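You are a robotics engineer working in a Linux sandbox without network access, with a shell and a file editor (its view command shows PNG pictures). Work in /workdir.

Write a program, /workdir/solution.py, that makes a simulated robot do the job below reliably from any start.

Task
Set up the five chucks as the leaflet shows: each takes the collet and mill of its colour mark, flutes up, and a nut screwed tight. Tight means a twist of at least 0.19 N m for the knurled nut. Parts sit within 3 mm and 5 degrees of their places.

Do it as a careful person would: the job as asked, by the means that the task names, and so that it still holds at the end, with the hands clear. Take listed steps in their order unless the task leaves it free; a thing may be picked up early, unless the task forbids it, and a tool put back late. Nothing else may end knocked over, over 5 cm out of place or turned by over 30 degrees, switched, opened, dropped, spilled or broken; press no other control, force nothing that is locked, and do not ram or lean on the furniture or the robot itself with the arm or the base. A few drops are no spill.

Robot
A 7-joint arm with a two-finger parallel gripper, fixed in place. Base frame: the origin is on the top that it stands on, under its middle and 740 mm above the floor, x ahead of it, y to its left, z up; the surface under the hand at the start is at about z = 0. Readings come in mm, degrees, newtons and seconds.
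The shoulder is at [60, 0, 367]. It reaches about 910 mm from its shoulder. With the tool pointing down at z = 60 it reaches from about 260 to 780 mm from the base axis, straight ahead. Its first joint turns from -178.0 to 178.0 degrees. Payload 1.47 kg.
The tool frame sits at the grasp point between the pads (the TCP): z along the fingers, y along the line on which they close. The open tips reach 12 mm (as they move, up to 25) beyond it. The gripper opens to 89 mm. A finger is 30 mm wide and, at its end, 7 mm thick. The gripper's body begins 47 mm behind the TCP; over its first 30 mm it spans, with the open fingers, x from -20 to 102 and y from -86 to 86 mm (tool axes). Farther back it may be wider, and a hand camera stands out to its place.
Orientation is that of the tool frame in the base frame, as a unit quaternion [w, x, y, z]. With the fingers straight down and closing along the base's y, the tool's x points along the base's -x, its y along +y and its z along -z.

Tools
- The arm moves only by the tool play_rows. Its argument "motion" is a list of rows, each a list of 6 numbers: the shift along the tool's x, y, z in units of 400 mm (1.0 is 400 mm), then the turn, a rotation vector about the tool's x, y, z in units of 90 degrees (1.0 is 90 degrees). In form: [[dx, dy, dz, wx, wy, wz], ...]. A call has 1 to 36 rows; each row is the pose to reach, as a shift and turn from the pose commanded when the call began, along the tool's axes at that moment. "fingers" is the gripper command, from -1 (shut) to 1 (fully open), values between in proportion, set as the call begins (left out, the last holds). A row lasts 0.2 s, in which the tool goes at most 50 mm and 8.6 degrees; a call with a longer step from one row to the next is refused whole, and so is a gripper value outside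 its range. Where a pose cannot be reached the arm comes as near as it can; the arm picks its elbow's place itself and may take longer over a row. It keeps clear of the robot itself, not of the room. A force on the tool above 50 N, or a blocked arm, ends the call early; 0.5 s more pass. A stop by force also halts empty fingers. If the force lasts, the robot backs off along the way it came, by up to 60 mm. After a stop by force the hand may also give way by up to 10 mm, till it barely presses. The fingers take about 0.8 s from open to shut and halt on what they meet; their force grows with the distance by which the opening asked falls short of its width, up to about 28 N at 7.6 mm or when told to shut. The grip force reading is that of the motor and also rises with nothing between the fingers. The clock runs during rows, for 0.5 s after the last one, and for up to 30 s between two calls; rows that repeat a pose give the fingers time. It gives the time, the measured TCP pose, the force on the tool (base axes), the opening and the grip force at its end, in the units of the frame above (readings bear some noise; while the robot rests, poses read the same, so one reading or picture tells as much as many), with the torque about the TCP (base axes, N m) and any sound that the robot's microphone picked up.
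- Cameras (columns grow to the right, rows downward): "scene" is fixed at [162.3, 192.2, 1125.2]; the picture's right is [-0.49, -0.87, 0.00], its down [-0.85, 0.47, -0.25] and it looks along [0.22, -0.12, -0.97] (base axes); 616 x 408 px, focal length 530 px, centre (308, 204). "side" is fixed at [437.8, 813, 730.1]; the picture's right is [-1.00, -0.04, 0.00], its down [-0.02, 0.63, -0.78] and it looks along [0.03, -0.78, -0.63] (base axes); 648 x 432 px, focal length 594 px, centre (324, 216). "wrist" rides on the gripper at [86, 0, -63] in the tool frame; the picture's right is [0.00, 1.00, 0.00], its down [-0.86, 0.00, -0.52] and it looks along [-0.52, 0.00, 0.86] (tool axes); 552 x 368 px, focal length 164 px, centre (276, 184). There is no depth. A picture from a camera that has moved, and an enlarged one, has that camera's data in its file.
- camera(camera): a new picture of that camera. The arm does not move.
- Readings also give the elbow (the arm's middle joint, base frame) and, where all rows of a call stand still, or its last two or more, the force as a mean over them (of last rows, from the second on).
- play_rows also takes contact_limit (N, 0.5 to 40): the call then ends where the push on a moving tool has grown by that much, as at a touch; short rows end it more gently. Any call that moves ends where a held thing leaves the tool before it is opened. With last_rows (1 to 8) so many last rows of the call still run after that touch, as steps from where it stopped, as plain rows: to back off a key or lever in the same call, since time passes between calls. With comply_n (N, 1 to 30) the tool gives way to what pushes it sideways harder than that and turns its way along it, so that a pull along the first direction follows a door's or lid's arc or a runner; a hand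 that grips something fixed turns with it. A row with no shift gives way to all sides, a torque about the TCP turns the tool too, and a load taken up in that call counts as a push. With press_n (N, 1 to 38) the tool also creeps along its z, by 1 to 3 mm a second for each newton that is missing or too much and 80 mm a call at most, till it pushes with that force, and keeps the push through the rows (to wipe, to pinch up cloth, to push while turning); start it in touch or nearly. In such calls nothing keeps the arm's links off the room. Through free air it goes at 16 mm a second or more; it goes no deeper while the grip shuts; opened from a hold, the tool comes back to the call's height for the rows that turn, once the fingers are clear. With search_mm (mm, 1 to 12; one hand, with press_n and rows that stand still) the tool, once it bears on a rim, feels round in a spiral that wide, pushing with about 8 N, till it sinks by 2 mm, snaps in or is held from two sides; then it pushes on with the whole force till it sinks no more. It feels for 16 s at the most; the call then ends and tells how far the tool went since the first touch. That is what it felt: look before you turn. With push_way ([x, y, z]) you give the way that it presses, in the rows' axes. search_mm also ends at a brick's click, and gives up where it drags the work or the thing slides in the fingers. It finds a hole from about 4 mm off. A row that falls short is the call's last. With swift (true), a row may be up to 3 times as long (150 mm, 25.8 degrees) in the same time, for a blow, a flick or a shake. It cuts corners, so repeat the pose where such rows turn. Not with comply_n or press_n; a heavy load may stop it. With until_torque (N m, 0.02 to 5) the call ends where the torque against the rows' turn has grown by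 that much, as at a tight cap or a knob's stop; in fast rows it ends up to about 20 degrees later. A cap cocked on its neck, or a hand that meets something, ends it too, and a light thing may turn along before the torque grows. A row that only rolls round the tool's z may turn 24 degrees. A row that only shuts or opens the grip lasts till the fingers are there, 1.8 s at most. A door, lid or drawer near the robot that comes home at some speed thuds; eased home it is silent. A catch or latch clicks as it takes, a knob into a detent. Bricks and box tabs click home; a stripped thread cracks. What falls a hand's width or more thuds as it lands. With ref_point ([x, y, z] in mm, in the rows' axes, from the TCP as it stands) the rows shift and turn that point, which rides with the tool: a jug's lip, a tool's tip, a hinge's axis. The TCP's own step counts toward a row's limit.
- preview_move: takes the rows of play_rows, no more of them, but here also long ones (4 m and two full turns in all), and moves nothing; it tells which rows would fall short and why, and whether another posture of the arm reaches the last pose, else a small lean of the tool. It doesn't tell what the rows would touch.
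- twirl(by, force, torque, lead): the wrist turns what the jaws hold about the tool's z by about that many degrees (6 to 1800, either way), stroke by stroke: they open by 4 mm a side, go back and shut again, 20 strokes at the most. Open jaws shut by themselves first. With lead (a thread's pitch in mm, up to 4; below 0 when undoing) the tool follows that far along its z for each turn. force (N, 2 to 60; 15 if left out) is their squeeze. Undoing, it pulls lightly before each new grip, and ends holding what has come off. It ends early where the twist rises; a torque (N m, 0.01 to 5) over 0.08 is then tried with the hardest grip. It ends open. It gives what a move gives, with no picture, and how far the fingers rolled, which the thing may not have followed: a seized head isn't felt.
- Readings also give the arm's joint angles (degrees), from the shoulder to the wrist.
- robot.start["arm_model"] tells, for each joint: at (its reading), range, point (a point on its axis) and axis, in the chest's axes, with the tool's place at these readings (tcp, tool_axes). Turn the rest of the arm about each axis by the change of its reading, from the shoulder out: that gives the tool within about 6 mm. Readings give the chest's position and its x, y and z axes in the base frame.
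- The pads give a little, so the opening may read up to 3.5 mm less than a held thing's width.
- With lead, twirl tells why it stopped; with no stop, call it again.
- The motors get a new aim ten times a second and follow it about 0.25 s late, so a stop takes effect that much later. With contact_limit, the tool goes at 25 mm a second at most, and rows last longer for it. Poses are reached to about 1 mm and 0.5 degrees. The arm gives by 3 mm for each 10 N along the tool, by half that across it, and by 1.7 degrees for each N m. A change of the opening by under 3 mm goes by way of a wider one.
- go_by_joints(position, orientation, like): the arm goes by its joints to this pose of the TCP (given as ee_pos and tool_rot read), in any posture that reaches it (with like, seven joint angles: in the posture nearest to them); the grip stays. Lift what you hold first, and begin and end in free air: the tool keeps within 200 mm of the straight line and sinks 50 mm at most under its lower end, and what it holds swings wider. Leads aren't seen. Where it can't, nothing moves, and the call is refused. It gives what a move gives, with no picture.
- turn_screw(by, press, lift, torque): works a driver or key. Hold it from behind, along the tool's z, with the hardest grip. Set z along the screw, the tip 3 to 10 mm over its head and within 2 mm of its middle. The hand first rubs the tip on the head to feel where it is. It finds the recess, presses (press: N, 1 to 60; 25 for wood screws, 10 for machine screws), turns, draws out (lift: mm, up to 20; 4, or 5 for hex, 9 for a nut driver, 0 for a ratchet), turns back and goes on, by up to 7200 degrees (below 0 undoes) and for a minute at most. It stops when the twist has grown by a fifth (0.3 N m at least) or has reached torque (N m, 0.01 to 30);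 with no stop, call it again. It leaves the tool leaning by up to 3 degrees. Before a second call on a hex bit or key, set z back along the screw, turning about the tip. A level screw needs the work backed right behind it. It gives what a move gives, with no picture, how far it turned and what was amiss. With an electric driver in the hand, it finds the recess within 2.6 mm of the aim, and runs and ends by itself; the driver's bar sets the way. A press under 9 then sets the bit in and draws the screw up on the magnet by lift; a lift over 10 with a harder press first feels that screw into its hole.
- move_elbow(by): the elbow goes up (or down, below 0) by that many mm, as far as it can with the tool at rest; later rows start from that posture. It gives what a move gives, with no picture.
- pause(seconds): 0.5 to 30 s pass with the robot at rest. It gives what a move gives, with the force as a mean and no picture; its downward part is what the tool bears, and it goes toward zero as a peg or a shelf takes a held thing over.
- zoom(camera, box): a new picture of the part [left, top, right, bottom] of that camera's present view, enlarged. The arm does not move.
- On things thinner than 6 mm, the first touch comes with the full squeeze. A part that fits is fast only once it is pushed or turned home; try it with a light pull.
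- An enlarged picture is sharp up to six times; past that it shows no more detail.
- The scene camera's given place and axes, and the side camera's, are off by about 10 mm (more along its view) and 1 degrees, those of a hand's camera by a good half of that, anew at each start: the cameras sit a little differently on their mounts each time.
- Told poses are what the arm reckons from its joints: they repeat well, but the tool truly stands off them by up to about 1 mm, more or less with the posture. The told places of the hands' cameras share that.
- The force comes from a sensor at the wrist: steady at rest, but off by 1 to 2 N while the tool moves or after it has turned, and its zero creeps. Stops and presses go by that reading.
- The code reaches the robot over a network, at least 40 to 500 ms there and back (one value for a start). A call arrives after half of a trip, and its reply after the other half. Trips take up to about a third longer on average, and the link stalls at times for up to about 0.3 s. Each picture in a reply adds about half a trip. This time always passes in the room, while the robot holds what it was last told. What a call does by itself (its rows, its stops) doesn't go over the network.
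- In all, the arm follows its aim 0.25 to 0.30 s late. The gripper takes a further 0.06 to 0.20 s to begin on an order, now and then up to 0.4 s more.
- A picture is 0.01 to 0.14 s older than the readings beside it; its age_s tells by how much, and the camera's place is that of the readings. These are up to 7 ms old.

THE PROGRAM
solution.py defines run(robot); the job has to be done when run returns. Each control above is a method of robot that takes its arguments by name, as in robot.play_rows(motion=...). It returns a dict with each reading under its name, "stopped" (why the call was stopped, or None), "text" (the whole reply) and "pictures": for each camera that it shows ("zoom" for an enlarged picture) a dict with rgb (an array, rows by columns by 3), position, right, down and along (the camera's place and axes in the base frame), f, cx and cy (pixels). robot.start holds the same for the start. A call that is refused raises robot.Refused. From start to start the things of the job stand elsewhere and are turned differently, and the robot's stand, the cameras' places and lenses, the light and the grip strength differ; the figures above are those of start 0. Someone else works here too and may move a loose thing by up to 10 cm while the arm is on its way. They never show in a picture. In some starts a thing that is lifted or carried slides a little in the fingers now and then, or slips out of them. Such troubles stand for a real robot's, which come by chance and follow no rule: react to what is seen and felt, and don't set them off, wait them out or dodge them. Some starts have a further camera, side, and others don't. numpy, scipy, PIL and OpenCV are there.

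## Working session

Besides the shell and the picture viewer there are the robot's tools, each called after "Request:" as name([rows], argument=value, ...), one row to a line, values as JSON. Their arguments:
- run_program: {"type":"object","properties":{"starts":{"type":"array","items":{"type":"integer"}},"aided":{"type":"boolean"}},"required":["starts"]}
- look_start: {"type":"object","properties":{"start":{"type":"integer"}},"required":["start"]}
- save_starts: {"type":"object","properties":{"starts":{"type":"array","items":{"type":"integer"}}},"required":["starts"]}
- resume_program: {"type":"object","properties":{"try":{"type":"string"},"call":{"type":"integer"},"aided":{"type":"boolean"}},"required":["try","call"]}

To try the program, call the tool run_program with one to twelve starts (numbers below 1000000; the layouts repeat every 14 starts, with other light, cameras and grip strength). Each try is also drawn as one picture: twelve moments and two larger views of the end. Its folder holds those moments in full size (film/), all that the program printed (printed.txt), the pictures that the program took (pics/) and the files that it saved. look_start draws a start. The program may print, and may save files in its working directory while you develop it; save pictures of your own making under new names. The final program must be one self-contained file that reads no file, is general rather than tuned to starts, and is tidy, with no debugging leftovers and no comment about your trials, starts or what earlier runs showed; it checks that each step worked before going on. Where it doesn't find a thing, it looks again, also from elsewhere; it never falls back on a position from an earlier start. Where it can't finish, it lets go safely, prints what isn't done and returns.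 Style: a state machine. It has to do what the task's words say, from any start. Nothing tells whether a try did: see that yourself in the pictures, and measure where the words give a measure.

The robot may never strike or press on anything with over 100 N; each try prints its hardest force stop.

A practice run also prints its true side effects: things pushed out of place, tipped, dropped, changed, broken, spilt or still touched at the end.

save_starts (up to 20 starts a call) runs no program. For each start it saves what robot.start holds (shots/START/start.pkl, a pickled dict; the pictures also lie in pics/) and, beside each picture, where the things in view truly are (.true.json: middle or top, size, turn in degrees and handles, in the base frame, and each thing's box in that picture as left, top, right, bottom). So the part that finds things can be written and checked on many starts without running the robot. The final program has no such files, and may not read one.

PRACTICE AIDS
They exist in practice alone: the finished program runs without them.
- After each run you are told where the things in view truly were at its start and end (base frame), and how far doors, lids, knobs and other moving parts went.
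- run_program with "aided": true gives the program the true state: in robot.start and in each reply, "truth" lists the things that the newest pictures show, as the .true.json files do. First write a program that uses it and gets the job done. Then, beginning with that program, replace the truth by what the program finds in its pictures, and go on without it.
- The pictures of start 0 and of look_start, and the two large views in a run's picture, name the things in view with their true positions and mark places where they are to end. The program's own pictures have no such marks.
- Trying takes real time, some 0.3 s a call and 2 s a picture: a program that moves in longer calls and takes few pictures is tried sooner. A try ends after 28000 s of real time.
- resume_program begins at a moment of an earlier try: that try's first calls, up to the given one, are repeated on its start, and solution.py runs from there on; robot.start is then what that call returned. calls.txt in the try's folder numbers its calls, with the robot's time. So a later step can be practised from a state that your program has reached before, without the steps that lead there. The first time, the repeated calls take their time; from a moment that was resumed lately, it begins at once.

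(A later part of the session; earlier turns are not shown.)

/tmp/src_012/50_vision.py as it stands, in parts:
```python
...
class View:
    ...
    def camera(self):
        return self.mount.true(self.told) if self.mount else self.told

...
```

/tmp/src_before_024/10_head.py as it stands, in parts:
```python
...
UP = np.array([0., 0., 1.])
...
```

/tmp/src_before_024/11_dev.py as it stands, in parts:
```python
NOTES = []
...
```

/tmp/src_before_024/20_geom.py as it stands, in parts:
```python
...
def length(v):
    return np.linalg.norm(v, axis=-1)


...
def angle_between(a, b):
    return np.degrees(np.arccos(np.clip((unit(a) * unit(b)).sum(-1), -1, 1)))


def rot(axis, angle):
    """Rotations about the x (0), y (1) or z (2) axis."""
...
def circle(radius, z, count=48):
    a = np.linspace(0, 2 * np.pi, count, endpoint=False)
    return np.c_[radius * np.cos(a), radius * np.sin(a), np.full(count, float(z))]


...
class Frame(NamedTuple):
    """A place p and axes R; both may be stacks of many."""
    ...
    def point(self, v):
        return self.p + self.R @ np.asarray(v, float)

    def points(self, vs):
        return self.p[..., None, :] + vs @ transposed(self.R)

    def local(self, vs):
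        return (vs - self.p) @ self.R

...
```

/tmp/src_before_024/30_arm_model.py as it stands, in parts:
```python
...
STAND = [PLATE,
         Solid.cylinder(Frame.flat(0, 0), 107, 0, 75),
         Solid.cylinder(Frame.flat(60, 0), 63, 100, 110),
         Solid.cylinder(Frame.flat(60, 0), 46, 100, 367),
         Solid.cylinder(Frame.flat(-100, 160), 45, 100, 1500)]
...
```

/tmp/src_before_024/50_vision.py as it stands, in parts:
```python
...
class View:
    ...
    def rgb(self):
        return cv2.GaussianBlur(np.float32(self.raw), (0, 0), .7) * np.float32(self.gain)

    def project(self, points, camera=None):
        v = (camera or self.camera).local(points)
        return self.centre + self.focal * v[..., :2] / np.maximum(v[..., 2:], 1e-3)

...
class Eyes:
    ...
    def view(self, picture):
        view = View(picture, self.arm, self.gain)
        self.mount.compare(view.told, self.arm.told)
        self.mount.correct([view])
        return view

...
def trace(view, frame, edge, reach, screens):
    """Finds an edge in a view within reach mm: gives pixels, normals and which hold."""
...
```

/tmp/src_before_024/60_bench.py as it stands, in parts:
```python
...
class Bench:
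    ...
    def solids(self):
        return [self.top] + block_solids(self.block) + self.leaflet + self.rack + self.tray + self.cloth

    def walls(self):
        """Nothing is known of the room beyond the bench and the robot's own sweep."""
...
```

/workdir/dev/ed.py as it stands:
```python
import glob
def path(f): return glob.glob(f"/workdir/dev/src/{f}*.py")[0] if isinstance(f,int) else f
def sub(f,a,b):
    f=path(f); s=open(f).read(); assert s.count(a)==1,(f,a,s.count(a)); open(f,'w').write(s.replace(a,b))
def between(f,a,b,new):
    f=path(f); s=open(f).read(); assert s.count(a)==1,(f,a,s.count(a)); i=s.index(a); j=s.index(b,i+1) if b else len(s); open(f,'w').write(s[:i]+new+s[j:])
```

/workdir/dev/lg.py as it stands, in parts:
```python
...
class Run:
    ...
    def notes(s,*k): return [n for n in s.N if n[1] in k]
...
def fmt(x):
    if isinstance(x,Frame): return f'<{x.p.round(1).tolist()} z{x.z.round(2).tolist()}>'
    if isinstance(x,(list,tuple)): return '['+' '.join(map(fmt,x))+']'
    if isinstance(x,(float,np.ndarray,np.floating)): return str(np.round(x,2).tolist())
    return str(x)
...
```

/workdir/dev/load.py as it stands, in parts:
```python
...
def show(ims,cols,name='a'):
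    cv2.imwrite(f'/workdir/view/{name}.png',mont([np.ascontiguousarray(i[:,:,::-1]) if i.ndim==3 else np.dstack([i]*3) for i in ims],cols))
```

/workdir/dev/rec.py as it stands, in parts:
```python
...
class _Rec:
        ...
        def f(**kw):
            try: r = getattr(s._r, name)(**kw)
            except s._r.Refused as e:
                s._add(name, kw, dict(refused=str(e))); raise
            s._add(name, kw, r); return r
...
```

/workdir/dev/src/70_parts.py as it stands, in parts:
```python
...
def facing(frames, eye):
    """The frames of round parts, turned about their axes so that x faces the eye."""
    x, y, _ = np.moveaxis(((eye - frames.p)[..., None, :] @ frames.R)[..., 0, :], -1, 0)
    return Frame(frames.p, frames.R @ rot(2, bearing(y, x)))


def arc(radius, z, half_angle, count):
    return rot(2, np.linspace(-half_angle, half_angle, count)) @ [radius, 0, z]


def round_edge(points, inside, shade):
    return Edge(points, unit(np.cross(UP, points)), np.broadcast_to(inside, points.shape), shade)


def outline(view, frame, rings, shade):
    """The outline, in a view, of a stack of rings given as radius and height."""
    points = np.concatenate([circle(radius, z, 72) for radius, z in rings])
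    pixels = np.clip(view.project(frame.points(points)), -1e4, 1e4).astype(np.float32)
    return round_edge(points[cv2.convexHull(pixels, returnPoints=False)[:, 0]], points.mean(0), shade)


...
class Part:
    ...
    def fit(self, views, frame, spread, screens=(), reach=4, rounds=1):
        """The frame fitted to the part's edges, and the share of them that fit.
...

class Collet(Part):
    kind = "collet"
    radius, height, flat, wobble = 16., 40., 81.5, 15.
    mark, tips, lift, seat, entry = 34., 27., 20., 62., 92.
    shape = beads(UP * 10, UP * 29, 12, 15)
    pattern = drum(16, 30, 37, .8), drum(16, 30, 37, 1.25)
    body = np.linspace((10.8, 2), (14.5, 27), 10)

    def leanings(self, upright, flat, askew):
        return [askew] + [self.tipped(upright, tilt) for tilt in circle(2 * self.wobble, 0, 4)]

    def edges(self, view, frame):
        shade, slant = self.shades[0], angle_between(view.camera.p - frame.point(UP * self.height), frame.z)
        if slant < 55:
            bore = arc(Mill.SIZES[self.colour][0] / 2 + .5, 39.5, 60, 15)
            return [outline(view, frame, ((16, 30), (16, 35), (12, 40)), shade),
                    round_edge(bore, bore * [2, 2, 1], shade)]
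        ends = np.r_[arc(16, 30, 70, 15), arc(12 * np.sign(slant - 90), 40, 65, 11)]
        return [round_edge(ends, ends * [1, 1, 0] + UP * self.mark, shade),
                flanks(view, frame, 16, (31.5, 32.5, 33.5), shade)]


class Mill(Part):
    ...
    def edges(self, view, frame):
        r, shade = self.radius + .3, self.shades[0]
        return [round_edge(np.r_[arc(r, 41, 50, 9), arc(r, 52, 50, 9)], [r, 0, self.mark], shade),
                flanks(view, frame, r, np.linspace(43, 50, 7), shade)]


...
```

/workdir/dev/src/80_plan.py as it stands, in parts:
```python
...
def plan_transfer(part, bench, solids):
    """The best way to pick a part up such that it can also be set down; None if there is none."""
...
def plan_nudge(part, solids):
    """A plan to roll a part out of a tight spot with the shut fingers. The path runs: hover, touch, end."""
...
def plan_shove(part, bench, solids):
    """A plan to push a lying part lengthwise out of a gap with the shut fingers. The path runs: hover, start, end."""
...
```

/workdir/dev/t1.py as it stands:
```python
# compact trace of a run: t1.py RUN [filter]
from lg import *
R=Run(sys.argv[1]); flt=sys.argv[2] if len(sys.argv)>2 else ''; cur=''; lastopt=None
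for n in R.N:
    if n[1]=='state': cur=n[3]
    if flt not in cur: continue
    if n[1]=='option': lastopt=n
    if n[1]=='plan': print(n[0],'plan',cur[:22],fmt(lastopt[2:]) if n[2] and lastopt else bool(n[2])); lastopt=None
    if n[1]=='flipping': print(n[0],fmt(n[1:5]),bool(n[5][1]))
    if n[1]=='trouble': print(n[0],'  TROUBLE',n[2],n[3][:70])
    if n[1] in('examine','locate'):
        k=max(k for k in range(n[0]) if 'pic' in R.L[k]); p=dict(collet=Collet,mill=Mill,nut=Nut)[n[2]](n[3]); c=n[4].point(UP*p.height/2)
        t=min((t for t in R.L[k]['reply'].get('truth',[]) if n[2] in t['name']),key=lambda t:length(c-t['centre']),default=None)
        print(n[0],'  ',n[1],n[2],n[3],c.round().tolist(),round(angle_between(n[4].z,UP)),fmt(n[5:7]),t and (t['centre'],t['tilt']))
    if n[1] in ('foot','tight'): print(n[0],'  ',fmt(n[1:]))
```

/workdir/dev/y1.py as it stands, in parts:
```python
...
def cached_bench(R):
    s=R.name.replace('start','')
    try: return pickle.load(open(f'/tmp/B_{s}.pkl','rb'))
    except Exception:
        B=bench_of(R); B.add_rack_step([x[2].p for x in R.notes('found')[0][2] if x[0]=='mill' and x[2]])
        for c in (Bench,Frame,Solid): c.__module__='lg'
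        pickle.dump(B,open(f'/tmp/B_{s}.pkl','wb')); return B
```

Request:
run_program(starts=[184,186,188,189,190,193,194,195], aided=true)

```text
start 184: the program ran to its end; ended at 4702 s after 2419 calls; force stops 0; side effects: set nut on the floor; set nut on the floor; set nut was dropped, not set down; set nut was dropped, not set down; set mill green was dropped, not set down; set nut was dropped, not set down; picture: runs/027_start184/film.png
truly, at the start (base frame, mm): chuck setting block middle [370.0, -245.0, 46.0], turned 180.0 degrees; red-topped collet middle [501.0, -361.0, 20.0], turned 147.0 degrees; red-banded mill middle [716.0, -217.0, 47.0], turned -173.0 degrees; yellow-topped collet middle [430.0, -351.0, 20.0], turned -168.0 degrees; yellow-banded mill middle [745.0, -439.0, 41.0], turned -173.0 degrees; green-topped collet middle [507.0, -78.0, 20.0], turned -119.0 degrees; green-banded mill middle [731.0, -328.0, 51.0], turned -173.0 degrees; blue-topped collet middle [514.0, -139.0, 20.0], turned -168.0 degrees; blue-banded mill middle [724.0, -272.0, 43.0], turned -173.0 degrees; white-topped collet middle [731.0, -81.0, 20.0], turned -127.0 degrees; white-banded mill middle [738.0, -383.0, 48.0], turned -173.0 degrees; knurled nut middle [266.0, -112.0, 11.0], turned 71.0 degrees; knurled nut middle [10.0, -248.0, 19.0], turned 180.0 degrees; knurled nut middle [109.0, -247.0, 19.0], turned 166.0 degrees; knurled nut middle [-102.0, -290.0, 11.0], turned -79.0 degrees; knurled nut middle [87.0, -429.0, 15.0], turned -157.0 degrees
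truly, at the end (base frame, mm): chuck setting block middle [370.0, -245.0, 46.0], turned 180.0 degrees; red-topped collet middle [534.0, -245.0, 82.0], turned 163.0 degrees; red-banded mill middle [534.0, -245.0, 104.0], turned 166.0 degrees; yellow-topped collet middle [452.0, -245.0, 82.0], turned 177.0 degrees; yellow-banded mill middle [453.0, -245.0, 98.0], turned 179.0 degrees; green-topped collet middle [370.0, -245.0, 82.0], turned -136.0 degrees; green-banded mill middle [370.0, -246.0, 108.0], turned 73.0 degrees; blue-topped collet middle [288.0, -246.0, 82.0], turned -149.0 degrees; blue-banded mill middle [288.0, -246.0, 100.0], turned -179.0 degrees; white-topped collet middle [206.0, -245.0, 82.0], turned -179.0 degrees; white-banded mill middle [206.0, -245.0, 105.0], turned -89.0 degrees; knurled nut middle [1114.0, 2514.0, -713.0], turned -90.0 degrees; knurled nut middle [288.0, -245.0, 92.0], turned 10.0 degrees; knurled nut middle [-379.0, -588.0, -729.0], turned -17.0 degrees; knurled nut middle [452.0, -245.0, 91.0], turned -60.0 degrees; knurled nut middle [370.0, -245.0, 92.0], turned 28.0 degrees
carry: the mill of the red chuck has left the fingers (on purpose)
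carry: the mill of the blue chuck has left the fingers (on purpose)
carry: the mill of the green chuck has left the fingers (on purpose)
carry: the mill of the white chuck has left the fingers (on purpose)
insert: the nut of the green chuck does not go home
carry: the nut of the yellow chuck has left the fingers (on purpose)
carry: the nut of the blue chuck has left the fingers (on purpose)
carry: the nut of the white chuck has left the fingers (on purpose)
tighten: the nut of the white chuck is not on its chuck
carry: the nut of the red chuck has left the fingers (on purpose)
tighten: the nut of the red chuck is not on its chuck
tighten: the nut of the red chuck is not on its chuck
tighten: the nut of the red chuck is not on its chuck
tighten: the nut of the white chuck is not on its chuck
tighten: the nut of the white chuck is not on its chuck
tighten: the nut of the red chuck is not on its chuck
tighten: the nut of the red chuck is not on its chuck
tighten: the nut of the white chuck is not on its chuck
tighten: the nut of the white chuck is not on its chuck
tighten: the nut of the red chuck is not on its chuck
tighten: the nut of the red chuck is not on its chuck
tighten: the nut of the white chuck is not on its chuck
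tighten: the nut of the white chuck is not on its chuck
tighten: the nut of the red chuck is not on its chuck
tighten: the nut of the white chuck is not on its chuck
not done: the nut of the red chuck
not done: the nut of the white chuck
calls 2420 wall 6564 cpu 1455 MB 335

start 186: the program ran to its end; ended at 2134 s after 1066 calls; force stops 0; side effects: none; picture: runs/027_start186/film.png
truly, at the start (base frame, mm): chuck setting block middle [400.0, 64.0, 46.0], turned -136.0 degrees; red-topped collet middle [517.0, 0.0, 20.0], turned 40.0 degrees; red-banded mill middle [624.0, 337.0, 47.0], turned -135.0 degrees; yellow-topped collet middle [534.0, 448.0, 20.0], turned -3.0 degrees; yellow-banded mill middle [783.0, 179.0, 41.0], turned -135.0 degrees; green-topped collet middle [789.0, 20.0, 20.0], turned 90.0 degrees; green-banded mill middle [704.0, 258.0, 51.0], turned -135.0 degrees; blue-topped collet middle [624.0, 102.0, 20.0], turned 10.0 degrees; blue-banded mill middle [664.0, 298.0, 43.0], turned -135.0 degrees; white-topped collet middle [849.0, 263.0, 20.0], turned 50.0 degrees; white-banded mill middle [743.0, 219.0, 48.0], turned -135.0 degrees; knurled nut middle [175.0, -105.0, 19.0], turned -134.0 degrees; knurled nut middle [188.0, 70.0, 11.0], turned -125.0 degrees; knurled nut middle [369.0, -294.0, 11.0], turned 103.0 degrees; knurled nut middle [399.0, -96.0, 11.0], turned -30.0 degrees; knurled nut middle [272.0, -322.0, 16.0], turned 125.0 degrees
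truly, at the end (base frame, mm): chuck setting block middle [400.0, 64.0, 46.0], turned -136.0 degrees; red-topped collet middle [518.0, 179.0, 82.0], turned 37.0 degrees; red-banded mill middle [518.0, 179.0, 104.0], turned -142.0 degrees; yellow-topped collet middle [459.0, 121.0, 82.0], turned -65.0 degrees; yellow-banded mill middle [499.0, 3.0, 4.0], turned -110.0 degrees; green-topped collet middle [400.0, 64.0, 82.0], turned 63.0 degrees; green-banded mill middle [401.0, 64.0, 108.0], turned -127.0 degrees; blue-topped collet middle [341.0, 7.0, 82.0], turned -120.0 degrees; blue-banded mill middle [341.0, 7.0, 100.0], turned -180.0 degrees; white-topped collet middle [283.0, -51.0, 82.0], turned 150.0 degrees; white-banded mill middle [283.0, -51.0, 105.0], turned -60.0 degrees; knurled nut middle [282.0, -51.0, 91.0], turned 39.0 degrees; knurled nut middle [518.0, 178.0, 91.0], turned -1.0 degrees; knurled nut middle [400.0, 64.0, 92.0], turned -24.0 degrees; knurled nut middle [399.0, -96.0, 11.0], turned -30.0 degrees; knurled nut middle [341.0, 7.0, 92.0], turned -44.0 degrees
carry: the collet of the blue chuck has left the fingers (on purpose)
nudge: the hand cannot get round the collet of the blue chuck
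carry: the mill of the yellow chuck has left the fingers (on purpose)
shove: the hand cannot get round the mill of the yellow chuck
approach: the nut of the blue chuck rests otherwise than was thought
park: the nut of the blue chuck has left the fingers (on purpose)
not done: the mill of the yellow chuck
not done: the nut of the yellow chuck
calls 1067 wall 3636 cpu 675 MB 334

start 188: the program ran to its end; ended at 1610 s after 826 calls; force stops 0; side effects: none; picture: runs/027_start188/film.png
truly, at the start (base frame, mm): chuck setting block middle [388.0, 61.0, 46.0], turned -134.0 degrees; red-topped collet middle [617.0, 144.0, 20.0], turned 122.0 degrees; red-banded mill middle [624.0, 337.0, 47.0], turned -135.0 degrees; yellow-topped collet middle [360.0, 256.0, 20.0], turned -47.0 degrees; yellow-banded mill middle [783.0, 179.0, 41.0], turned -135.0 degrees; green-topped collet middle [776.0, 62.0, 20.0], turned -60.0 degrees; green-banded mill middle [704.0, 258.0, 51.0], turned -135.0 degrees; blue-topped collet middle [517.0, 374.0, 20.0], turned 17.0 degrees; blue-banded mill middle [664.0, 298.0, 43.0], turned -135.0 degrees; white-topped collet middle [866.0, 100.0, 20.0], turned 35.0 degrees; white-banded mill middle [743.0, 219.0, 48.0], turned -135.0 degrees; knurled nut middle [364.0, -127.0, 11.0], turned -47.0 degrees; knurled nut middle [107.0, -199.0, 19.0], turned -140.0 degrees; knurled nut middle [187.0, -334.0, 17.0], turned -44.0 degrees; knurled nut middle [369.0, -304.0, 11.0], turned 53.0 degrees; knurled nut middle [250.0, -246.0, 19.0], turned -140.0 degrees
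truly, at the end (base frame, mm): chuck setting block middle [388.0, 61.0, 46.0], turned -134.0 degrees; red-topped collet middle [502.0, 179.0, 82.0], turned 90.0 degrees; red-banded mill middle [502.0, 179.0, 104.0], turned 175.0 degrees; yellow-topped collet middle [445.0, 121.0, 82.0], turned -90.0 degrees; yellow-banded mill middle [444.0, 120.0, 98.0], turned -128.0 degrees; green-topped collet middle [388.0, 61.0, 82.0], turned -76.0 degrees; green-banded mill middle [389.0, 61.0, 108.0], turned -136.0 degrees; blue-topped collet middle [330.0, 2.0, 82.0], turned -14.0 degrees; blue-banded mill middle [330.0, 2.0, 100.0], turned 143.0 degrees; white-topped collet middle [274.0, -57.0, 82.0], turned 150.0 degrees; white-banded mill middle [274.0, -57.0, 105.0], turned -46.0 degrees; knurled nut middle [331.0, 2.0, 91.0], turned 65.0 degrees; knurled nut middle [502.0, 179.0, 92.0], turned 140.0 degrees; knurled nut middle [445.0, 120.0, 92.0], turned 155.0 degrees; knurled nut middle [388.0, 61.0, 92.0], turned -166.0 degrees; knurled nut middle [274.0, -57.0, 92.0], turned 93.0 degrees
grasp: the fingers did not close on the collet of the yellow chuck
carry: the collet of the white chuck has left the fingers (on purpose)
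approach: the collet of the white chuck rests otherwise than was thought
carry: the mill of the red chuck has left the fingers (on purpose)
shove: the hand cannot get round the mill of the red chuck
carry: the mill of the blue chuck has left the fingers (on purpose)
shove: the hand cannot get round the mill of the red chuck
shove: the hand cannot get round the mill of the red chuck
nudge: the hand cannot get round the mill of the red chuck
approach: the mill of the red chuck is not where it was
approach: the nut of the yellow chuck rests otherwise than was thought
park: the nut of the yellow chuck has left the fingers (on purpose)
carry: the nut of the blue chuck has left the fingers (on purpose)
carry: the nut of the white chuck has left the fingers (on purpose)
approach: the nut of the white chuck rests otherwise than was thought
calls 827 wall 2800 cpu 311 MB 334

start 189: the program ran to its end; ended at 1657 s after 830 calls; force stops 0; side effects: none; picture: runs/027_start189/film.png
truly, at the start (base frame, mm): chuck setting block middle [400.0, 53.0, 46.0], turned -135.0 degrees; red-topped collet middle [434.0, 334.0, 20.0], turned 102.0 degrees; red-banded mill middle [624.0, 337.0, 47.0], turned -135.0 degrees; yellow-topped collet middle [390.0, 213.0, 20.0], turned -68.0 degrees; yellow-banded mill middle [783.0, 179.0, 41.0], turned -135.0 degrees; green-topped collet middle [467.0, -48.0, 20.0], turned 124.0 degrees; green-banded mill middle [704.0, 258.0, 51.0], turned -135.0 degrees; blue-topped collet middle [597.0, 78.0, 20.0], turned -142.0 degrees; blue-banded mill middle [664.0, 298.0, 43.0], turned -135.0 degrees; white-topped collet middle [827.0, 269.0, 20.0], turned -25.0 degrees; white-banded mill middle [743.0, 219.0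, 48.0], turned -135.0 degrees; knurled nut middle [174.0, -113.0, 19.0], turned -135.0 degrees; knurled nut middle [407.0, -321.0, 11.0], turned -128.0 degrees; knurled nut middle [275.0, 100.0, 11.0], turned 77.0 degrees; knurled nut middle [44.0, -297.0, 11.0], turned -121.0 degrees; knurled nut middle [279.0, -305.0, 18.0], turned -131.0 degrees
truly, at the end (base frame, mm): chuck setting block middle [400.0, 53.0, 46.0], turned -135.0 degrees; red-topped collet middle [516.0, 169.0, 82.0], turned 62.0 degrees; red-banded mill middle [516.0, 169.0, 104.0], turned -149.0 degrees; yellow-topped collet middle [458.0, 111.0, 82.0], turned -100.0 degrees; yellow-banded mill middle [458.0, 112.0, 98.0], turned -128.0 degrees; green-topped collet middle [400.0, 53.0, 82.0], turned 114.0 degrees; green-banded mill middle [400.0, 53.0, 108.0], turned 7.0 degrees; blue-topped collet middle [600.0, 146.0, 20.0], turned 128.0 degrees; blue-banded mill middle [664.0, 298.0, 43.0], turned -135.0 degrees; white-topped collet middle [283.0, -63.0, 82.0], turned 44.0 degrees; white-banded mill middle [283.0, -64.0, 105.0], turned -49.0 degrees; knurled nut middle [174.0, -113.0, 19.0], turned -136.0 degrees; knurled nut middle [457.0, 111.0, 91.0], turned 67.0 degrees; knurled nut middle [515.0, 169.0, 92.0], turned -162.0 degrees; knurled nut middle [400.0, 53.0, 92.0], turned 128.0 degrees; knurled nut middle [284.0, -63.0, 92.0], turned 62.0 degrees
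carry: the collet of the blue chuck has left the fingers (on purpose)
carry: the mill of the green chuck has left the fingers (on purpose)
approach: the nut of the white chuck rests otherwise than was thought
not done: the collet of the blue chuck
not done: the mill of the blue chuck
not done: the nut of the blue chuck
calls 831 wall 2784 cpu 423 MB 400

start 190: the program ran to its end; ended at 3496 s after 1667 calls; force stops 0; side effects: none; picture: runs/027_start190/film.png
truly, at the start (base frame, mm): chuck setting block middle [243.0, -340.0, 46.0], turned -85.0 degrees; red-topped collet middle [357.0, -354.0, 20.0], turned -9.0 degrees; red-banded mill middle [193.0, 16.0, 47.0], turned -86.0 degrees; yellow-topped collet middle [112.0, -296.0, 20.0], turned -140.0 degrees; yellow-banded mill middle [417.0, 32.0, 41.0], turned -86.0 degrees; green-topped collet middle [532.0, -70.0, 20.0], turned -21.0 degrees; green-banded mill middle [305.0, 24.0, 51.0], turned -86.0 degrees; blue-topped collet middle [108.0, -148.0, 20.0], turned 32.0 degrees; blue-banded mill middle [249.0, 20.0, 43.0], turned -86.0 degrees; white-topped collet middle [482.0, 115.0, 20.0], turned -32.0 degrees; white-banded mill middle [361.0, 28.0, 48.0], turned -86.0 degrees; knurled nut middle [190.0, -614.0, 19.0], turned -92.0 degrees; knurled nut middle [410.0, -615.0, 16.0], turned 89.0 degrees; knurled nut middle [275.0, -616.0, 19.0], turned -92.0 degrees; knurled nut middle [224.0, -746.0, 16.0], turned 130.0 degrees; knurled nut middle [400.0, -727.0, 16.0], turned 87.0 degrees
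truly, at the end (base frame, mm): chuck setting block middle [243.0, -340.0, 46.0], turned -85.0 degrees; red-topped collet middle [230.0, -177.0, 82.0], turned 4.0 degrees; red-banded mill middle [230.0, -177.0, 104.0], turned -153.0 degrees; yellow-topped collet middle [236.0, -258.0, 82.0], turned -115.0 degrees; yellow-banded mill middle [237.0, -258.0, 98.0], turned -146.0 degrees; green-topped collet middle [243.0, -339.0, 82.0], turned -115.0 degrees; green-banded mill middle [243.0, -339.0, 108.0], turned -159.0 degrees; blue-topped collet middle [249.0, -421.0, 82.0], turned 44.0 degrees; blue-banded mill middle [249.0, -421.0, 100.0], turned -131.0 degrees; white-topped collet middle [329.0, -301.0, 20.0], turned -167.0 degrees; white-banded mill middle [361.0, 28.0, 48.0], turned -86.0 degrees; knurled nut middle [236.0, -258.0, 91.0], turned 58.0 degrees; knurled nut middle [243.0, -340.0, 92.0], turned 143.0 degrees; knurled nut middle [249.0, -422.0, 92.0], turned 66.0 degrees; knurled nut middle [224.0, -746.0, 16.0], turned 130.0 degrees; knurled nut middle [229.0, -176.0, 91.0], turned -126.0 degrees
carry: the collet of the white chuck has left the fingers (on purpose)
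shove: the hand cannot get round the collet of the white chuck
carry: the collet of the red chuck has left the fingers (on purpose)
nudge: the hand cannot get round the collet of the white chuck
nudge: the hand cannot get round the collet of the white chuck
nudge: the hand cannot get round the collet of the white chuck
nudge: the hand cannot get round the collet of the white chuck
nudge: the hand cannot get round the collet of the white chuck
nudge: the hand cannot get round the collet of the white chuck
nudge: the hand cannot get round the collet of the white chuck
carry: the mill of the green chuck has left the fingers (on purpose)
carry: the nut of the blue chuck has left the fingers (on purpose)
approach: the nut of the green chuck rests otherwise than was thought
approach: the nut of the red chuck rests otherwise than was thought
park: the nut of the red chuck has left the fingers (on purpose)
not done: the collet of the white chuck
not done: the mill of the white chuck
not done: the nut of the white chuck
calls 1668 wall 5340 cpu 1295 MB 501

start 193: the program ran to its end; ended at 1202 s after 642 calls; force stops 0; side effects: none; picture: runs/027_start193/film.png
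truly, at the start (base frame, mm): chuck setting block middle [337.0, 21.0, 46.0], turned -132.0 degrees; red-topped collet middle [529.0, 61.0, 20.0], turned 149.0 degrees; red-banded mill middle [589.0, 302.0, 47.0], turned -135.0 degrees; yellow-topped collet middle [789.0, 255.0, 20.0], turned -156.0 degrees; yellow-banded mill middle [747.0, 144.0, 41.0], turned -135.0 degrees; green-topped collet middle [414.0, -59.0, 20.0], turned 52.0 degrees; green-banded mill middle [668.0, 223.0, 51.0], turned -135.0 degrees; blue-topped collet middle [324.0, 196.0, 20.0], turned 75.0 degrees; blue-banded mill middle [629.0, 262.0, 43.0], turned -135.0 degrees; white-topped collet middle [415.0, 285.0, 20.0], turned -153.0 degrees; white-banded mill middle [708.0, 183.0, 48.0], turned -135.0 degrees; knurled nut middle [138.0, -152.0, 19.0], turned -135.0 degrees; knurled nut middle [353.0, -381.0, 11.0], turned 17.0 degrees; knurled nut middle [361.0, -140.0, 11.0], turned 75.0 degrees; knurled nut middle [205.0, -451.0, 11.0], turned -1.0 degrees; knurled nut middle [219.0, -302.0, 19.0], turned 167.0 degrees
truly, at the end (base frame, mm): chuck setting block middle [337.0, 21.0, 46.0], turned -132.0 degrees; red-topped collet middle [447.0, 143.0, 82.0], turned 138.0 degrees; red-banded mill middle [447.0, 144.0, 104.0], turned -151.0 degrees; yellow-topped collet middle [392.0, 82.0, 82.0], turned 91.0 degrees; yellow-banded mill middle [392.0, 82.0, 98.0], turned 65.0 degrees; green-topped collet middle [338.0, 21.0, 82.0], turned 81.0 degrees; green-banded mill middle [338.0, 21.0, 108.0], turned -158.0 degrees; blue-topped collet middle [283.0, -40.0, 82.0], turned 30.0 degrees; blue-banded mill middle [283.0, -40.0, 100.0], turned -105.0 degrees; white-topped collet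 middle [228.0, -101.0, 82.0], turned -14.0 degrees; white-banded mill middle [228.0, -101.0, 105.0], turned 87.0 degrees; knurled nut middle [228.0, -102.0, 91.0], turned -154.0 degrees; knurled nut middle [392.0, 82.0, 92.0], turned -169.0 degrees; knurled nut middle [446.0, 144.0, 92.0], turned -159.0 degrees; knurled nut middle [337.0, 21.0, 92.0], turned -159.0 degrees; knurled nut middle [283.0, -40.0, 92.0], turned 45.0 degrees
carry: the collet of the white chuck has left the fingers
grasp: a straight move ended early (stopped in row 1: the held thing left the tool; the commanded pose is now the measured one)
carry: the mill of the white chuck has left the fingers (on purpose)
carry: the mill of the yellow chuck has left the fingers (on purpose)
park: the nut of the white chuck has left the fingers (on purpose)
calls 643 wall 2287 cpu 198 MB 327

start 194: the program ran to its end; ended at 1467 s after 733 calls; force stops 0; side effects: none; picture: runs/027_start194/film.png
truly, at the start (base frame, mm): chuck setting block middle [399.0, 71.0, 46.0], turned -137.0 degrees; red-topped collet middle [828.0, 16.0, 20.0], turned -176.0 degrees; red-banded mill middle [621.0, 351.0, 47.0], turned -133.0 degrees; yellow-topped collet middle [597.0, 119.0, 20.0], turned -18.0 degrees; yellow-banded mill middle [785.0, 199.0, 41.0], turned -133.0 degrees; green-topped collet middle [325.0, 156.0, 20.0], turned 10.0 degrees; green-banded mill middle [703.0, 275.0, 51.0], turned -133.0 degrees; blue-topped collet middle [785.0, 54.0, 20.0], turned -142.0 degrees; blue-banded mill middle [662.0, 313.0, 43.0], turned -133.0 degrees; white-topped collet middle [551.0, 389.0, 20.0], turned 63.0 degrees; white-banded mill middle [744.0, 237.0, 48.0], turned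 -133.0 degrees; knurled nut middle [218.0, 72.0, 11.0], turned 101.0 degrees; knurled nut middle [131.0, -213.0, 19.0], turned -122.0 degrees; knurled nut middle [355.0, -135.0, 11.0], turned 48.0 degrees; knurled nut middle [386.0, -348.0, 11.0], turned 122.0 degrees; knurled nut middle [258.0, -418.0, 11.0], turned -91.0 degrees
truly, at the end (base frame, mm): chuck setting block middle [399.0, 71.0, 46.0], turned -137.0 degrees; red-topped collet middle [520.0, 182.0, 82.0], turned -116.0 degrees; red-banded mill middle [520.0, 182.0, 104.0], turned -161.0 degrees; yellow-topped collet middle [460.0, 126.0, 82.0], turned 11.0 degrees; yellow-banded mill middle [460.0, 126.0, 98.0], turned -125.0 degrees; green-topped collet middle [399.0, 71.0, 82.0], turned 1.0 degrees; green-banded mill middle [399.0, 71.0, 108.0], turned -96.0 degrees; blue-topped collet middle [339.0, 15.0, 82.0], turned 111.0 degrees; blue-banded mill middle [339.0, 15.0, 100.0], turned -138.0 degrees; white-topped collet middle [279.0, -40.0, 82.0], turned -17.0 degrees; white-banded mill middle [279.0, -40.0, 105.0], turned 40.0 degrees; knurled nut middle [399.0, 71.0, 92.0], turned -144.0 degrees; knurled nut middle [460.0, 127.0, 92.0], turned 140.0 degrees; knurled nut middle [279.0, -41.0, 92.0], turned -172.0 degrees; knurled nut middle [339.0, 15.0, 92.0], turned -43.0 degrees; knurled nut middle [520.0, 182.0, 92.0], turned -168.0 degrees
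carry: the collet of the white chuck has left the fingers (on purpose)
carry: the mill of the red chuck has left the fingers (on purpose)
carry: the mill of the blue chuck has left the fingers
carry: the mill of the white chuck has left the fingers (on purpose)
carry: the mill of the white chuck has left the fingers
carry: the nut of the red chuck has left the fingers (on purpose)
carry: the nut of the white chuck has left the fingers (on purpose)
carry: the nut of the yellow chuck has left the fingers (on purpose)
calls 734 wall 2779 cpu 264 MB 324

start 195: the program ran to its end; ended at 2892 s after 1494 calls; force stops 0; side effects: none; picture: runs/027_start195/film.png
truly, at the start (base frame, mm): chuck setting block middle [370.0, -195.0, 46.0], turned 180.0 degrees; red-topped collet middle [528.0, -313.0, 20.0], turned 20.0 degrees; red-banded mill middle [730.0, -153.0, 47.0], turned 180.0 degrees; yellow-topped collet middle [476.0, -22.0, 20.0], turned -118.0 degrees; yellow-banded mill middle [730.0, -377.0, 41.0], turned 180.0 degrees; green-topped collet middle [295.0, -297.0, 20.0], turned -105.0 degrees; green-banded mill middle [730.0, -265.0, 51.0], turned 180.0 degrees; blue-topped collet middle [724.0, 32.0, 20.0], turned 48.0 degrees; blue-banded mill middle [730.0, -209.0, 43.0], turned 180.0 degrees; white-topped collet middle [650.0, -540.0, 20.0], turned 133.0 degrees; white-banded mill middle [730.0, -321.0, 48.0], turned 180.0 degrees; knurled nut middle [98.0, -175.0, 19.0], turned 176.0 degrees; knurled nut middle [15.0, -212.0, 19.0], turned 176.0 degrees; knurled nut middle [92.0, -260.0, 19.0], turned 176.0 degrees; knurled nut middle [-130.0, -306.0, 11.0], turned -165.0 degrees; knurled nut middle [23.0, -384.0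, 17.0], turned -156.0 degrees
truly, at the end (base frame, mm): chuck setting block middle [370.0, -195.0, 46.0], turned 180.0 degrees; red-topped collet middle [534.0, -195.0, 82.0], turned -155.0 degrees; red-banded mill middle [809.0, -165.0, 6.0], turned 139.0 degrees; yellow-topped collet middle [452.0, -195.0, 82.0], turned -97.0 degrees; yellow-banded mill middle [452.0, -195.0, 98.0], turned -158.0 degrees; green-topped collet middle [378.0, -349.0, 20.0], turned 37.0 degrees; green-banded mill middle [730.0, -265.0, 51.0], turned 180.0 degrees; blue-topped collet middle [288.0, -195.0, 82.0], turned -26.0 degrees; blue-banded mill middle [288.0, -195.0, 100.0], turned -172.0 degrees; white-topped collet middle [206.0, -195.0, 82.0], turned -73.0 degrees; white-banded mill middle [206.0, -194.0, 105.0], turned 1.0 degrees; knurled nut middle [452.0, -195.0, 92.0], turned 41.0 degrees; knurled nut middle [15.0, -212.0, 19.0], turned 176.0 degrees; knurled nut middle [206.0, -195.0, 92.0], turned -88.0 degrees; knurled nut middle [-130.0, -306.0, 11.0], turned -165.0 degrees; knurled nut middle [288.0, -195.0, 92.0], turned 78.0 degrees
grasp: the fingers did not close on the collet of the yellow chuck
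carry: the collet of the yellow chuck has left the fingers (on purpose)
carry: the collet of the green chuck has left the fingers (on purpose)
carry: the collet of the red chuck has left the fingers (on purpose)
carry: the mill of the red chuck has left the fingers (on purpose)
shove: the hand cannot get round the mill of the red chuck
approach: the nut of the blue chuck rests otherwise than was thought
not done: the collet of the green chuck
not done: the mill of the red chuck
not done: the mill of the green chuck
not done: the nut of the red chuck
not done: the nut of the green chuck
calls 1495 wall 4693 cpu 1077 MB 491
```

```bash
cd /workdir/dev; ./py t1.py 027_189 "collet of the blue" | head -20; echo; ./py t1.py 027_190 "collet of the white" | head -24; echo;  ./py t1.py 027_195 "collet of the green" | head -14; echo; ./py t1.py 027_195 "mill of the red" | head -16; echo; ./py t1.py 027_186 "mill of the yel" | head -16
```

```text
118 plan collet of the blue chu [0 0 0 False 0.0]
122    locate collet blue [596.0, 79.0, 20.0] 0 [1.0 1.0] ([597.0, 78.0, 20.0], 0)
133   TROUBLE CARRY the collet of the blue chuck has left the fingers (on purpose)
141    examine collet blue [599.0, 130.0, 45.0] 82 [0.1 0] ([600.0, 146.0, 20.0], 180)
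184    examine collet blue [598.0, 147.0, 20.0] 180 [0.51 0] ([600.0, 146.0, 20.0], 180)
190    examine collet blue [599.0, 126.0, 56.0] 180 [-0.13 0] ([600.0, 146.0, 20.0], 180)
211    examine collet blue [552.0, 193.0, 86.0] 0 [0.12 0] ([516.0, 169.0, 82.0], 0)
217    examine collet blue [300.0, 28.0, 54.0] 180 [0.27 0] ([400.0, 53.0, 82.0], 0)
239    examine collet blue [543.0, -296.0, 1.0] 82 [-0.25 0] ([400.0, 53.0, 82.0], 0)
247    examine collet blue [599.0, 146.0, 21.0] 180 [0.24 0] ([600.0, 146.0, 20.0], 180)

54 plan collet of the white ch [0 0 0 False 0.0]
57    locate collet white [482.0, 116.0, 20.0] 0 [1.0 0.99] ([482.0, 115.0, 20.0], 0)
71   TROUBLE CARRY the collet of the white chuck has left the fingers (on purpose)
79    examine collet white [419.0, -333.0, 53.0] 82 [0.19 0] ([357.0, -354.0, 20.0], 0)
125    examine collet white [321.0, -262.0, 21.0] 180 [0.63 0] ([320.0, -263.0, 20.0], 180)
131    examine collet white [424.0, -279.0, 58.0] 0 [0.2 0] ([357.0, -354.0, 20.0], 0)
137    examine collet white [296.0, -918.0, 80.0] 0 [-0.14 0] ([357.0, -354.0, 20.0], 0)
145    examine collet white [583.0, -518.0, 10.0] 82 [0.22 0] ([357.0, -354.0, 20.0], 0)
163    examine collet white [319.0, -274.0, 35.0] 82 [0.44 0] ([320.0, -263.0, 20.0], 180)
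169    examine collet white [103.0, -943.0, 38.0] 82 [-0.14 0] ([357.0, -354.0, 20.0], 0)
169 plan collet of the white ch False
174   TROUBLE SHOVE the hand cannot get round the collet of the white chuck
184    examine collet white [330.0, -294.0, 28.0] 0 [0.33 0] ([329.0, -301.0, 20.0], 180)
228    examine collet white [328.0, -299.0, 18.0] 0 [0.41 0] ([329.0, -301.0, 20.0], 180)
234    examine collet white [428.0, -303.0, 128.0] 82 [0.02 0] ([357.0, -354.0, 20.0], 0)
240    examine collet white [303.0, -915.0, 76.0] 0 [-0.14 0] ([357.0, -354.0, 20.0], 0)
248    examine collet white [583.0, -518.0, 10.0] 82 [0.3 0] ([357.0, -354.0, 20.0], 0)
266    examine collet white [264.0, -341.0, 70.0] 0 [0.33 0] ([329.0, -301.0, 20.0], 180)
272    examine collet white [111.0, -951.0, 26.0] 82 [-0.12 0] ([357.0, -354.0, 20.0], 0)
299    examine collet white [588.0, -219.0, 17.0] 0 [0.1 0] ([532.0, -70.0, 20.0], 0)
539 plan collet of the white ch False
539   TROUBLE NUDGE the hand cannot get round the collet of the white chuck
548    examine collet white [110.0, -881.0, 31.0] 77 [-0.12 0] ([249.0, -422.0, 82.0], 0)
591    examine collet white [208.0, -346.0, 25.0] 0 [-0.19 0] ([243.0, -340.0, 82.0], 0)

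200 plan collet of the green ch [0 0 0 False 0.0]
204    locate collet green [294.0, -297.0, 20.0] 0 [0.99 0.99] ([295.0, -297.0, 20.0], 0)
217   TROUBLE CARRY the collet of the green chuck has left the fingers (on purpose)
273    examine collet green [378.0, -349.0, 21.0] 180 [0.46 0] ([378.0, -349.0, 20.0], 180)
281    examine collet green [385.0, -433.0, 67.0] 82 [0.0 0] ([378.0, -349.0, 20.0], 180)
299    examine collet green [401.0, -306.0, 119.0] 82 [-0.15 0] ([378.0, -349.0, 20.0], 180)
305    examine collet green [-81.0, -114.0, 21.0] 43 [-0.0 0] ([336.0, 89.0, 14.0], 82)
324    examine collet green [248.0, -409.0, 74.0] 82 [0.08 0] ([378.0, -349.0, 20.0], 180)
330    examine collet green [359.0, -143.0, 57.0] 180 [0.16 0] ([378.0, -349.0, 20.0], 180)
336    examine collet green [378.0, -348.0, 20.0] 180 [0.38 0] ([378.0, -349.0, 20.0], 180)

726 plan mill of the red chuck [0 0 0 False 0.14]
731    locate mill red [729.0, -152.0, 47.0] 0 [1.0 0.88] ([730.0, -153.0, 47.0], 0)
742   TROUBLE CARRY the mill of the red chuck has left the fingers (on purpose)
750    examine mill red [731.0, -209.0, 49.0] 0 [0.14 0] ([730.0, -209.0, 43.0], 0)
802    examine mill red [818.0, -150.0, 10.0] 90 [0.07 0] ([810.0, -155.0, 6.0], 90)
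809    examine mill red [730.0, -208.0, 60.0] 0 [0.18 0] ([730.0, -209.0, 43.0], 0)
817    examine mill red [810.0, -165.0, 45.0] 180 [-0.17 0] ([810.0, -155.0, 6.0], 90)
824    examine mill red [818.0, -150.0, 11.0] 90 [0.09 0] ([810.0, -155.0, 6.0], 90)
842    examine mill red [788.0, -135.0, 164.0] 90 [-0.19 0] ([730.0, -209.0, 43.0], 0)
848    examine mill red [793.0, -175.0, 55.0] 0 [-0.06 0] ([810.0, -155.0, 6.0], 90)
863 plan mill of the red chuck False
868   TROUBLE SHOVE the hand cannot get round the mill of the red chuck
878    examine mill red [803.0, -203.0, 5.0] 90 [0.11 0] ([809.0, -165.0, 6.0], 90)
929    examine mill red [804.0, -203.0, 7.0] 90 [0.1 0] ([809.0, -165.0, 6.0], 90)
936    examine mill red [820.0, -123.0, 5.0] 90 [0.06 0] ([809.0, -165.0, 6.0], 90)
955    examine mill red [732.0, -205.0, 47.0] 0 [0.14 0] ([730.0, -209.0, 43.0], 0)

287 plan mill of the yellow chu [10 0 0 False 2.36]
291    locate mill yellow [782.0, 179.0, 41.0] 0 [0.86 0.84] ([782.0, 179.0, 41.0], 0)
305   TROUBLE CARRY the mill of the yellow chuck has left the fingers (on purpose)
355    examine mill yellow [592.0, 364.0, 65.0] 180 [-0.04 0] ([518.0, 179.0, 104.0], 0)
361    examine mill yellow [845.0, 269.0, 176.0] 139 [0.26 0] ([518.0, 179.0, 104.0], 0)
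367    examine mill yellow [764.0, 388.0, 49.0] 108 [0.02 0] ([518.0, 179.0, 104.0], 0)
373    examine mill yellow [741.0, 496.0, 45.0] 90 [0.21 0] ([518.0, 179.0, 104.0], 0)
395    examine mill yellow [823.0, 193.0, 39.0] 180 [-0.04 0] ([518.0, 179.0, 104.0], 0)
401    examine mill yellow [719.0, 454.0, 30.0] 71 [0.25 0] ([518.0, 179.0, 104.0], 0)
407    examine mill yellow [739.0, 512.0, 5.0] 90 [0.24 0] ([518.0, 179.0, 104.0], 0)
426    examine mill yellow [554.0, -71.0, 53.0] 0 [0.14 0] ([401.0, 64.0, 108.0], 0)
433    examine mill yellow [833.0, 368.0, 37.0] 180 [0.2 0] ([518.0, 179.0, 104.0], 0)
479    examine mill yellow [594.0, 384.0, 5.0] 90 [-0.01 0] ([518.0, 179.0, 104.0], 0)
485    examine mill yellow [846.0, 265.0, 186.0] 180 [0.22 0] ([518.0, 179.0, 104.0], 0)
491    examine mill yellow [781.0, 373.0, 11.0] 90 [0.56 0] ([518.0, 179.0, 104.0], 0)
497    examine mill yellow [738.0, 511.0, 11.0] 90 [0.38 0] ([518.0, 179.0, 104.0], 0)
```

```bash
cd /workdir/dev; cat > v1.py <<'EOF'
# v1.py RUN:idx ... draws the traced edges of logged close looks
from y1 import *
ims=[]
for a in sys.argv[1:]:
    s,i=a.split(':'); R=Run(s); n=[n for n in R.notes('examine') if n[0]==int(i)][0]; p=dict(collet=Collet,mill=Mill,nut=Nut)[n[2]](n[3])
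    V=[R.view(k) for k in [k for k in range(n[0]) if 'pic' in R.L[k]][-n[8]:]]; F=n[4]; c=F.point(UP*p.height/2)
    print(a,[(round(angle_between(m[2].z,UP)),fmt(np.array(m[3:],float))) for m in R.notes('guess') if m[0]==n[0]][:4])
    for v in V:
        im=np.pad(v.rgb.clip(0,255).astype(np.uint8),((300,300),(300,300),(0,0)))
        u=v.project(c); sc=v.focal/length(v.camera.p-c); h=int((35 if p.kind!='mill' else 70)*sc); a0=(u-h).astype(int)
        im=im[a0[1]+300:a0[1]+300+2*h,a0[0]+300:a0[0]+300+2*h]; K=400/(2*h)
        im=cv2.resize(im,(400,400),interpolation=cv2.INTER_CUBIC); f=facing(F,v.camera.p)
        for e in p.edges(v,f):
            px,nr,seen,found,sc=trace(v,f,e,1,()); pr=v.project(f.points(e.points)); miss=((pr-px)*nr).sum(1)
            for q,fo,mi in zip((pr-a0+.5)*K-.5,found,miss): cv2.circle(im,tuple(np.int32(q.round())),1,(255,0,0) if not fo else (0,255,0) if abs(mi)<max(1,.35*sc) else (255,255,0),-1)
        ims.append(im)
    ims+=[0*im]*(3-len(V))
show(ims,3)
EOF
./py v1.py 027_189:184 027_190:125 027_195:273
```

```text
027_189:184 [(0, '[0.02, 0.31, -0.05]'), (81, '[0.01, 0.06, -0.13]'), (180, '[0.54, 0.35, 0.22]'), (168, '[0.67, 0.49, -0.11]')]
027_190:125 [(0, '[0.71, 0.18, 0.01]'), (82, '[0.63, 0.26, -0.05]'), (180, '[0.55, 0.5, 0.13]'), (38, '[0.71, 0.28, -0.1]')]
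027_195:273 [(0, '[0.11, 0.33, -0.05]'), (82, '[-0.11, 0.17, -0.11]'), (180, '[0.31, 0.41, 0.14]'), (15, '[0.3, 0.23, -0.04]')]
```

View /workdir/view/a.png

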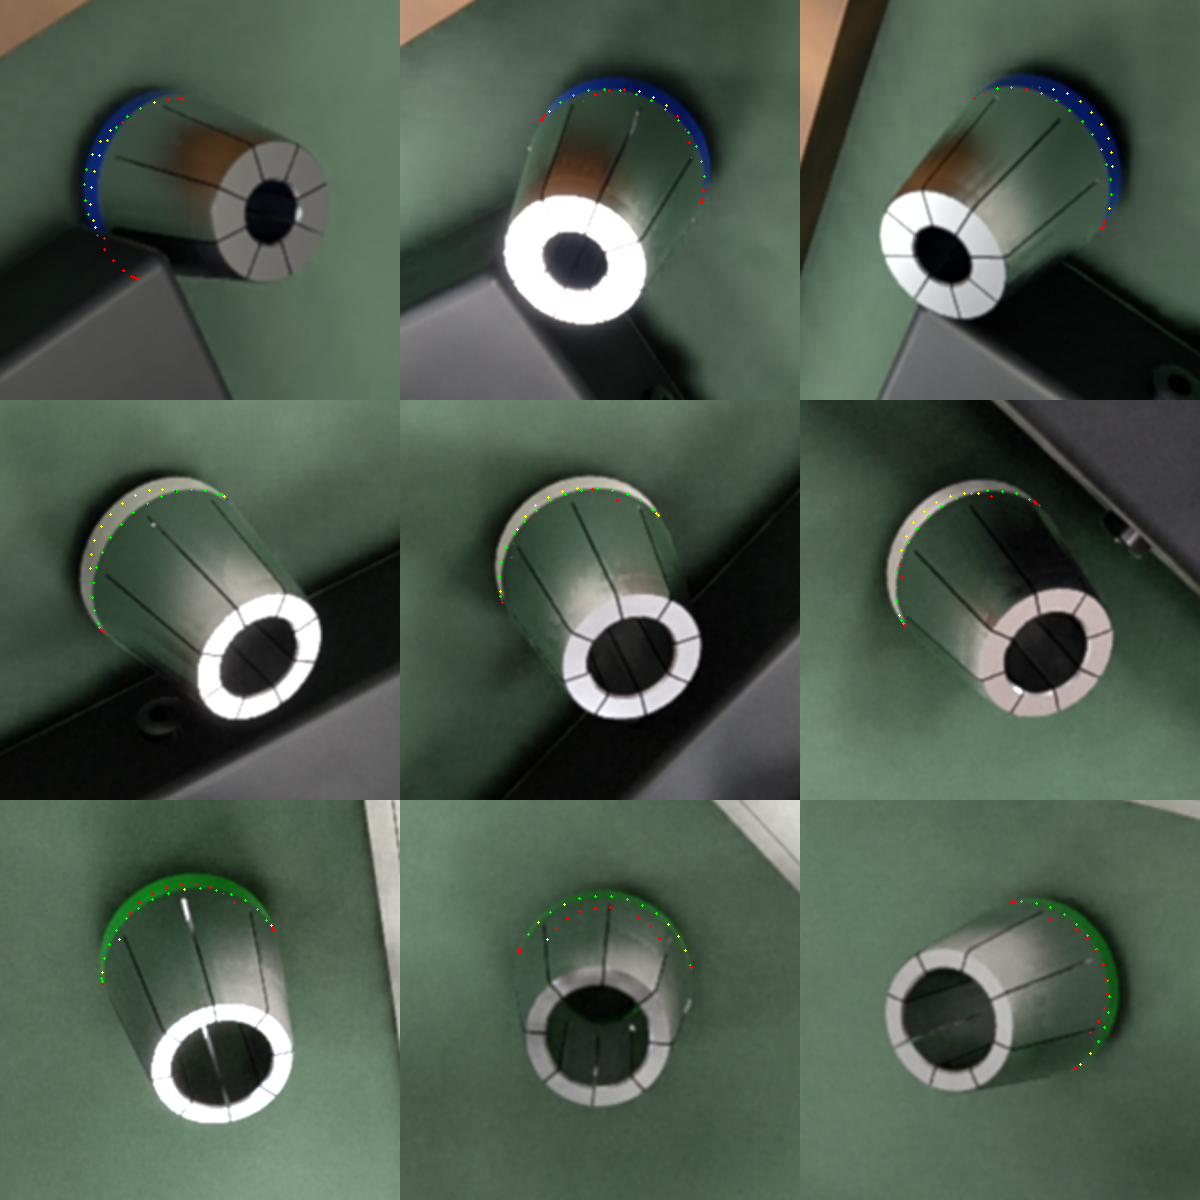

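```bash
cd /workdir/dev; cat > /tmp/e8.py <<'EOF'
from ed import *
sub(70,'''        if slant < 55:
            bore = arc(Mill.SIZES[self.colour][0] / 2 + .5, 39.5, 60, 15)
            return [outline(view, frame, ((16, 30), (16, 35), (12, 40)), shade),
                    round_edge(bore, bore * [2, 2, 1], shade)]
''','''        bore = Mill.SIZES[self.colour][0] / 2 + .5
        if slant < 55:
            mouth = arc(bore, 39.5, 60, 15)
            return [outline(view, frame, ((16, 30), (16, 35), (12, 40)), shade),
                    round_edge(mouth, mouth * [2, 2, 1], shade)]
        if slant > 125:
            band = np.r_[arc(16, 30, 60, 13), arc(16, 35, 60, 13)]
            return [round_edge(band, band * [1, 1, 0] + UP * 32.5, shade),
                    round_edge(np.r_[circle(FR[0], 0, 24), circle(bore + FR[1], 0, 16)], 0 * UP, "any")]
''')
sub(70,'''class Collet(Part):''','''FR = [10.5, 0]
class Collet(Part):''')
EOF
./py /tmp/e8.py; cat > /tmp/a11.py <<'EOF'
from y1 import *
S=[]
for a in '027_189:184 027_190:125 027_195:273 027_195:336'.split():
    s,i=a.split(':'); R=Run(s); n=[n for n in R.notes('examine') if n[0]==int(i)][0]
    S.append((Collet(n[3]),[R.view(k) for k in [k for k in range(n[0]) if 'pic' in R.L[k]][-n[8]:]],n[4]))
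def val(): return np.mean([p.fit([v],F,(1,1,1,1,1),reach=2)[1] for p,V,F in S for v in V])
for k,vs in ((0,(10.2,10.5,10.8,11.1,11.4,11.7)),(1,(-.6,-.3,0,.3))):
    out=[]
    for x in vs: FR[k]=x; out.append(val())
    FR[k]=vs[np.argmax(out)]; print(k,vs,np.round(out,3).tolist())
print([round(p.fit(V,F,(3,3,3,.01,.01),reach=3,rounds=2)[1],2) for p,V,F in S])
for s,xy in (('027_189',(600,146)),('027_190',(320,-263)),('027_190',(329,-301)),('027_195',(378,-349))):
    B=cached_bench(Run(s)); p=Collet('blue'); p.frame=Frame(np.array([*xy,40.]),rot(0,180)); del NOTES[:]; sol=B.solids()+STAND+B.walls()
    T=plan_transfer(p,B,sol); print(s,xy,B.block.local(p.frame.p).round(),[fmt(n[2:]) for n in NOTES][-1:], T is None and (plan_nudge(p,sol).cost,plan_shove(p,B,sol).cost))
EOF
./py /tmp/a11.py
```

```text
0 (10.2, 10.5, 10.8, 11.1, 11.4, 11.7) [0.566, 0.582, 0.702, 0.884, 0.914, 0.914]
1 (-0.6, -0.3, 0, 0.3) [0.806, 0.96, 0.914, 0.811]
[np.float64(0.85), np.float64(0.91), np.float64(0.88), np.float64(0.96)]
027_189 (600, 146) [-207.   76.   40.] ['[142.0 0 3 True 30.98]'] False
027_190 (320, -263) [-70.  83.  40.] [] (inf, np.float64(10.488963816408898))
027_190 (329, -301) [-31.  88.  40.] [] (inf, np.float64(10.479705420960464))
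027_195 (378, -349) [ -9. 154.  40.] ['[-142.0 0 0 True 16.12]'] False
```

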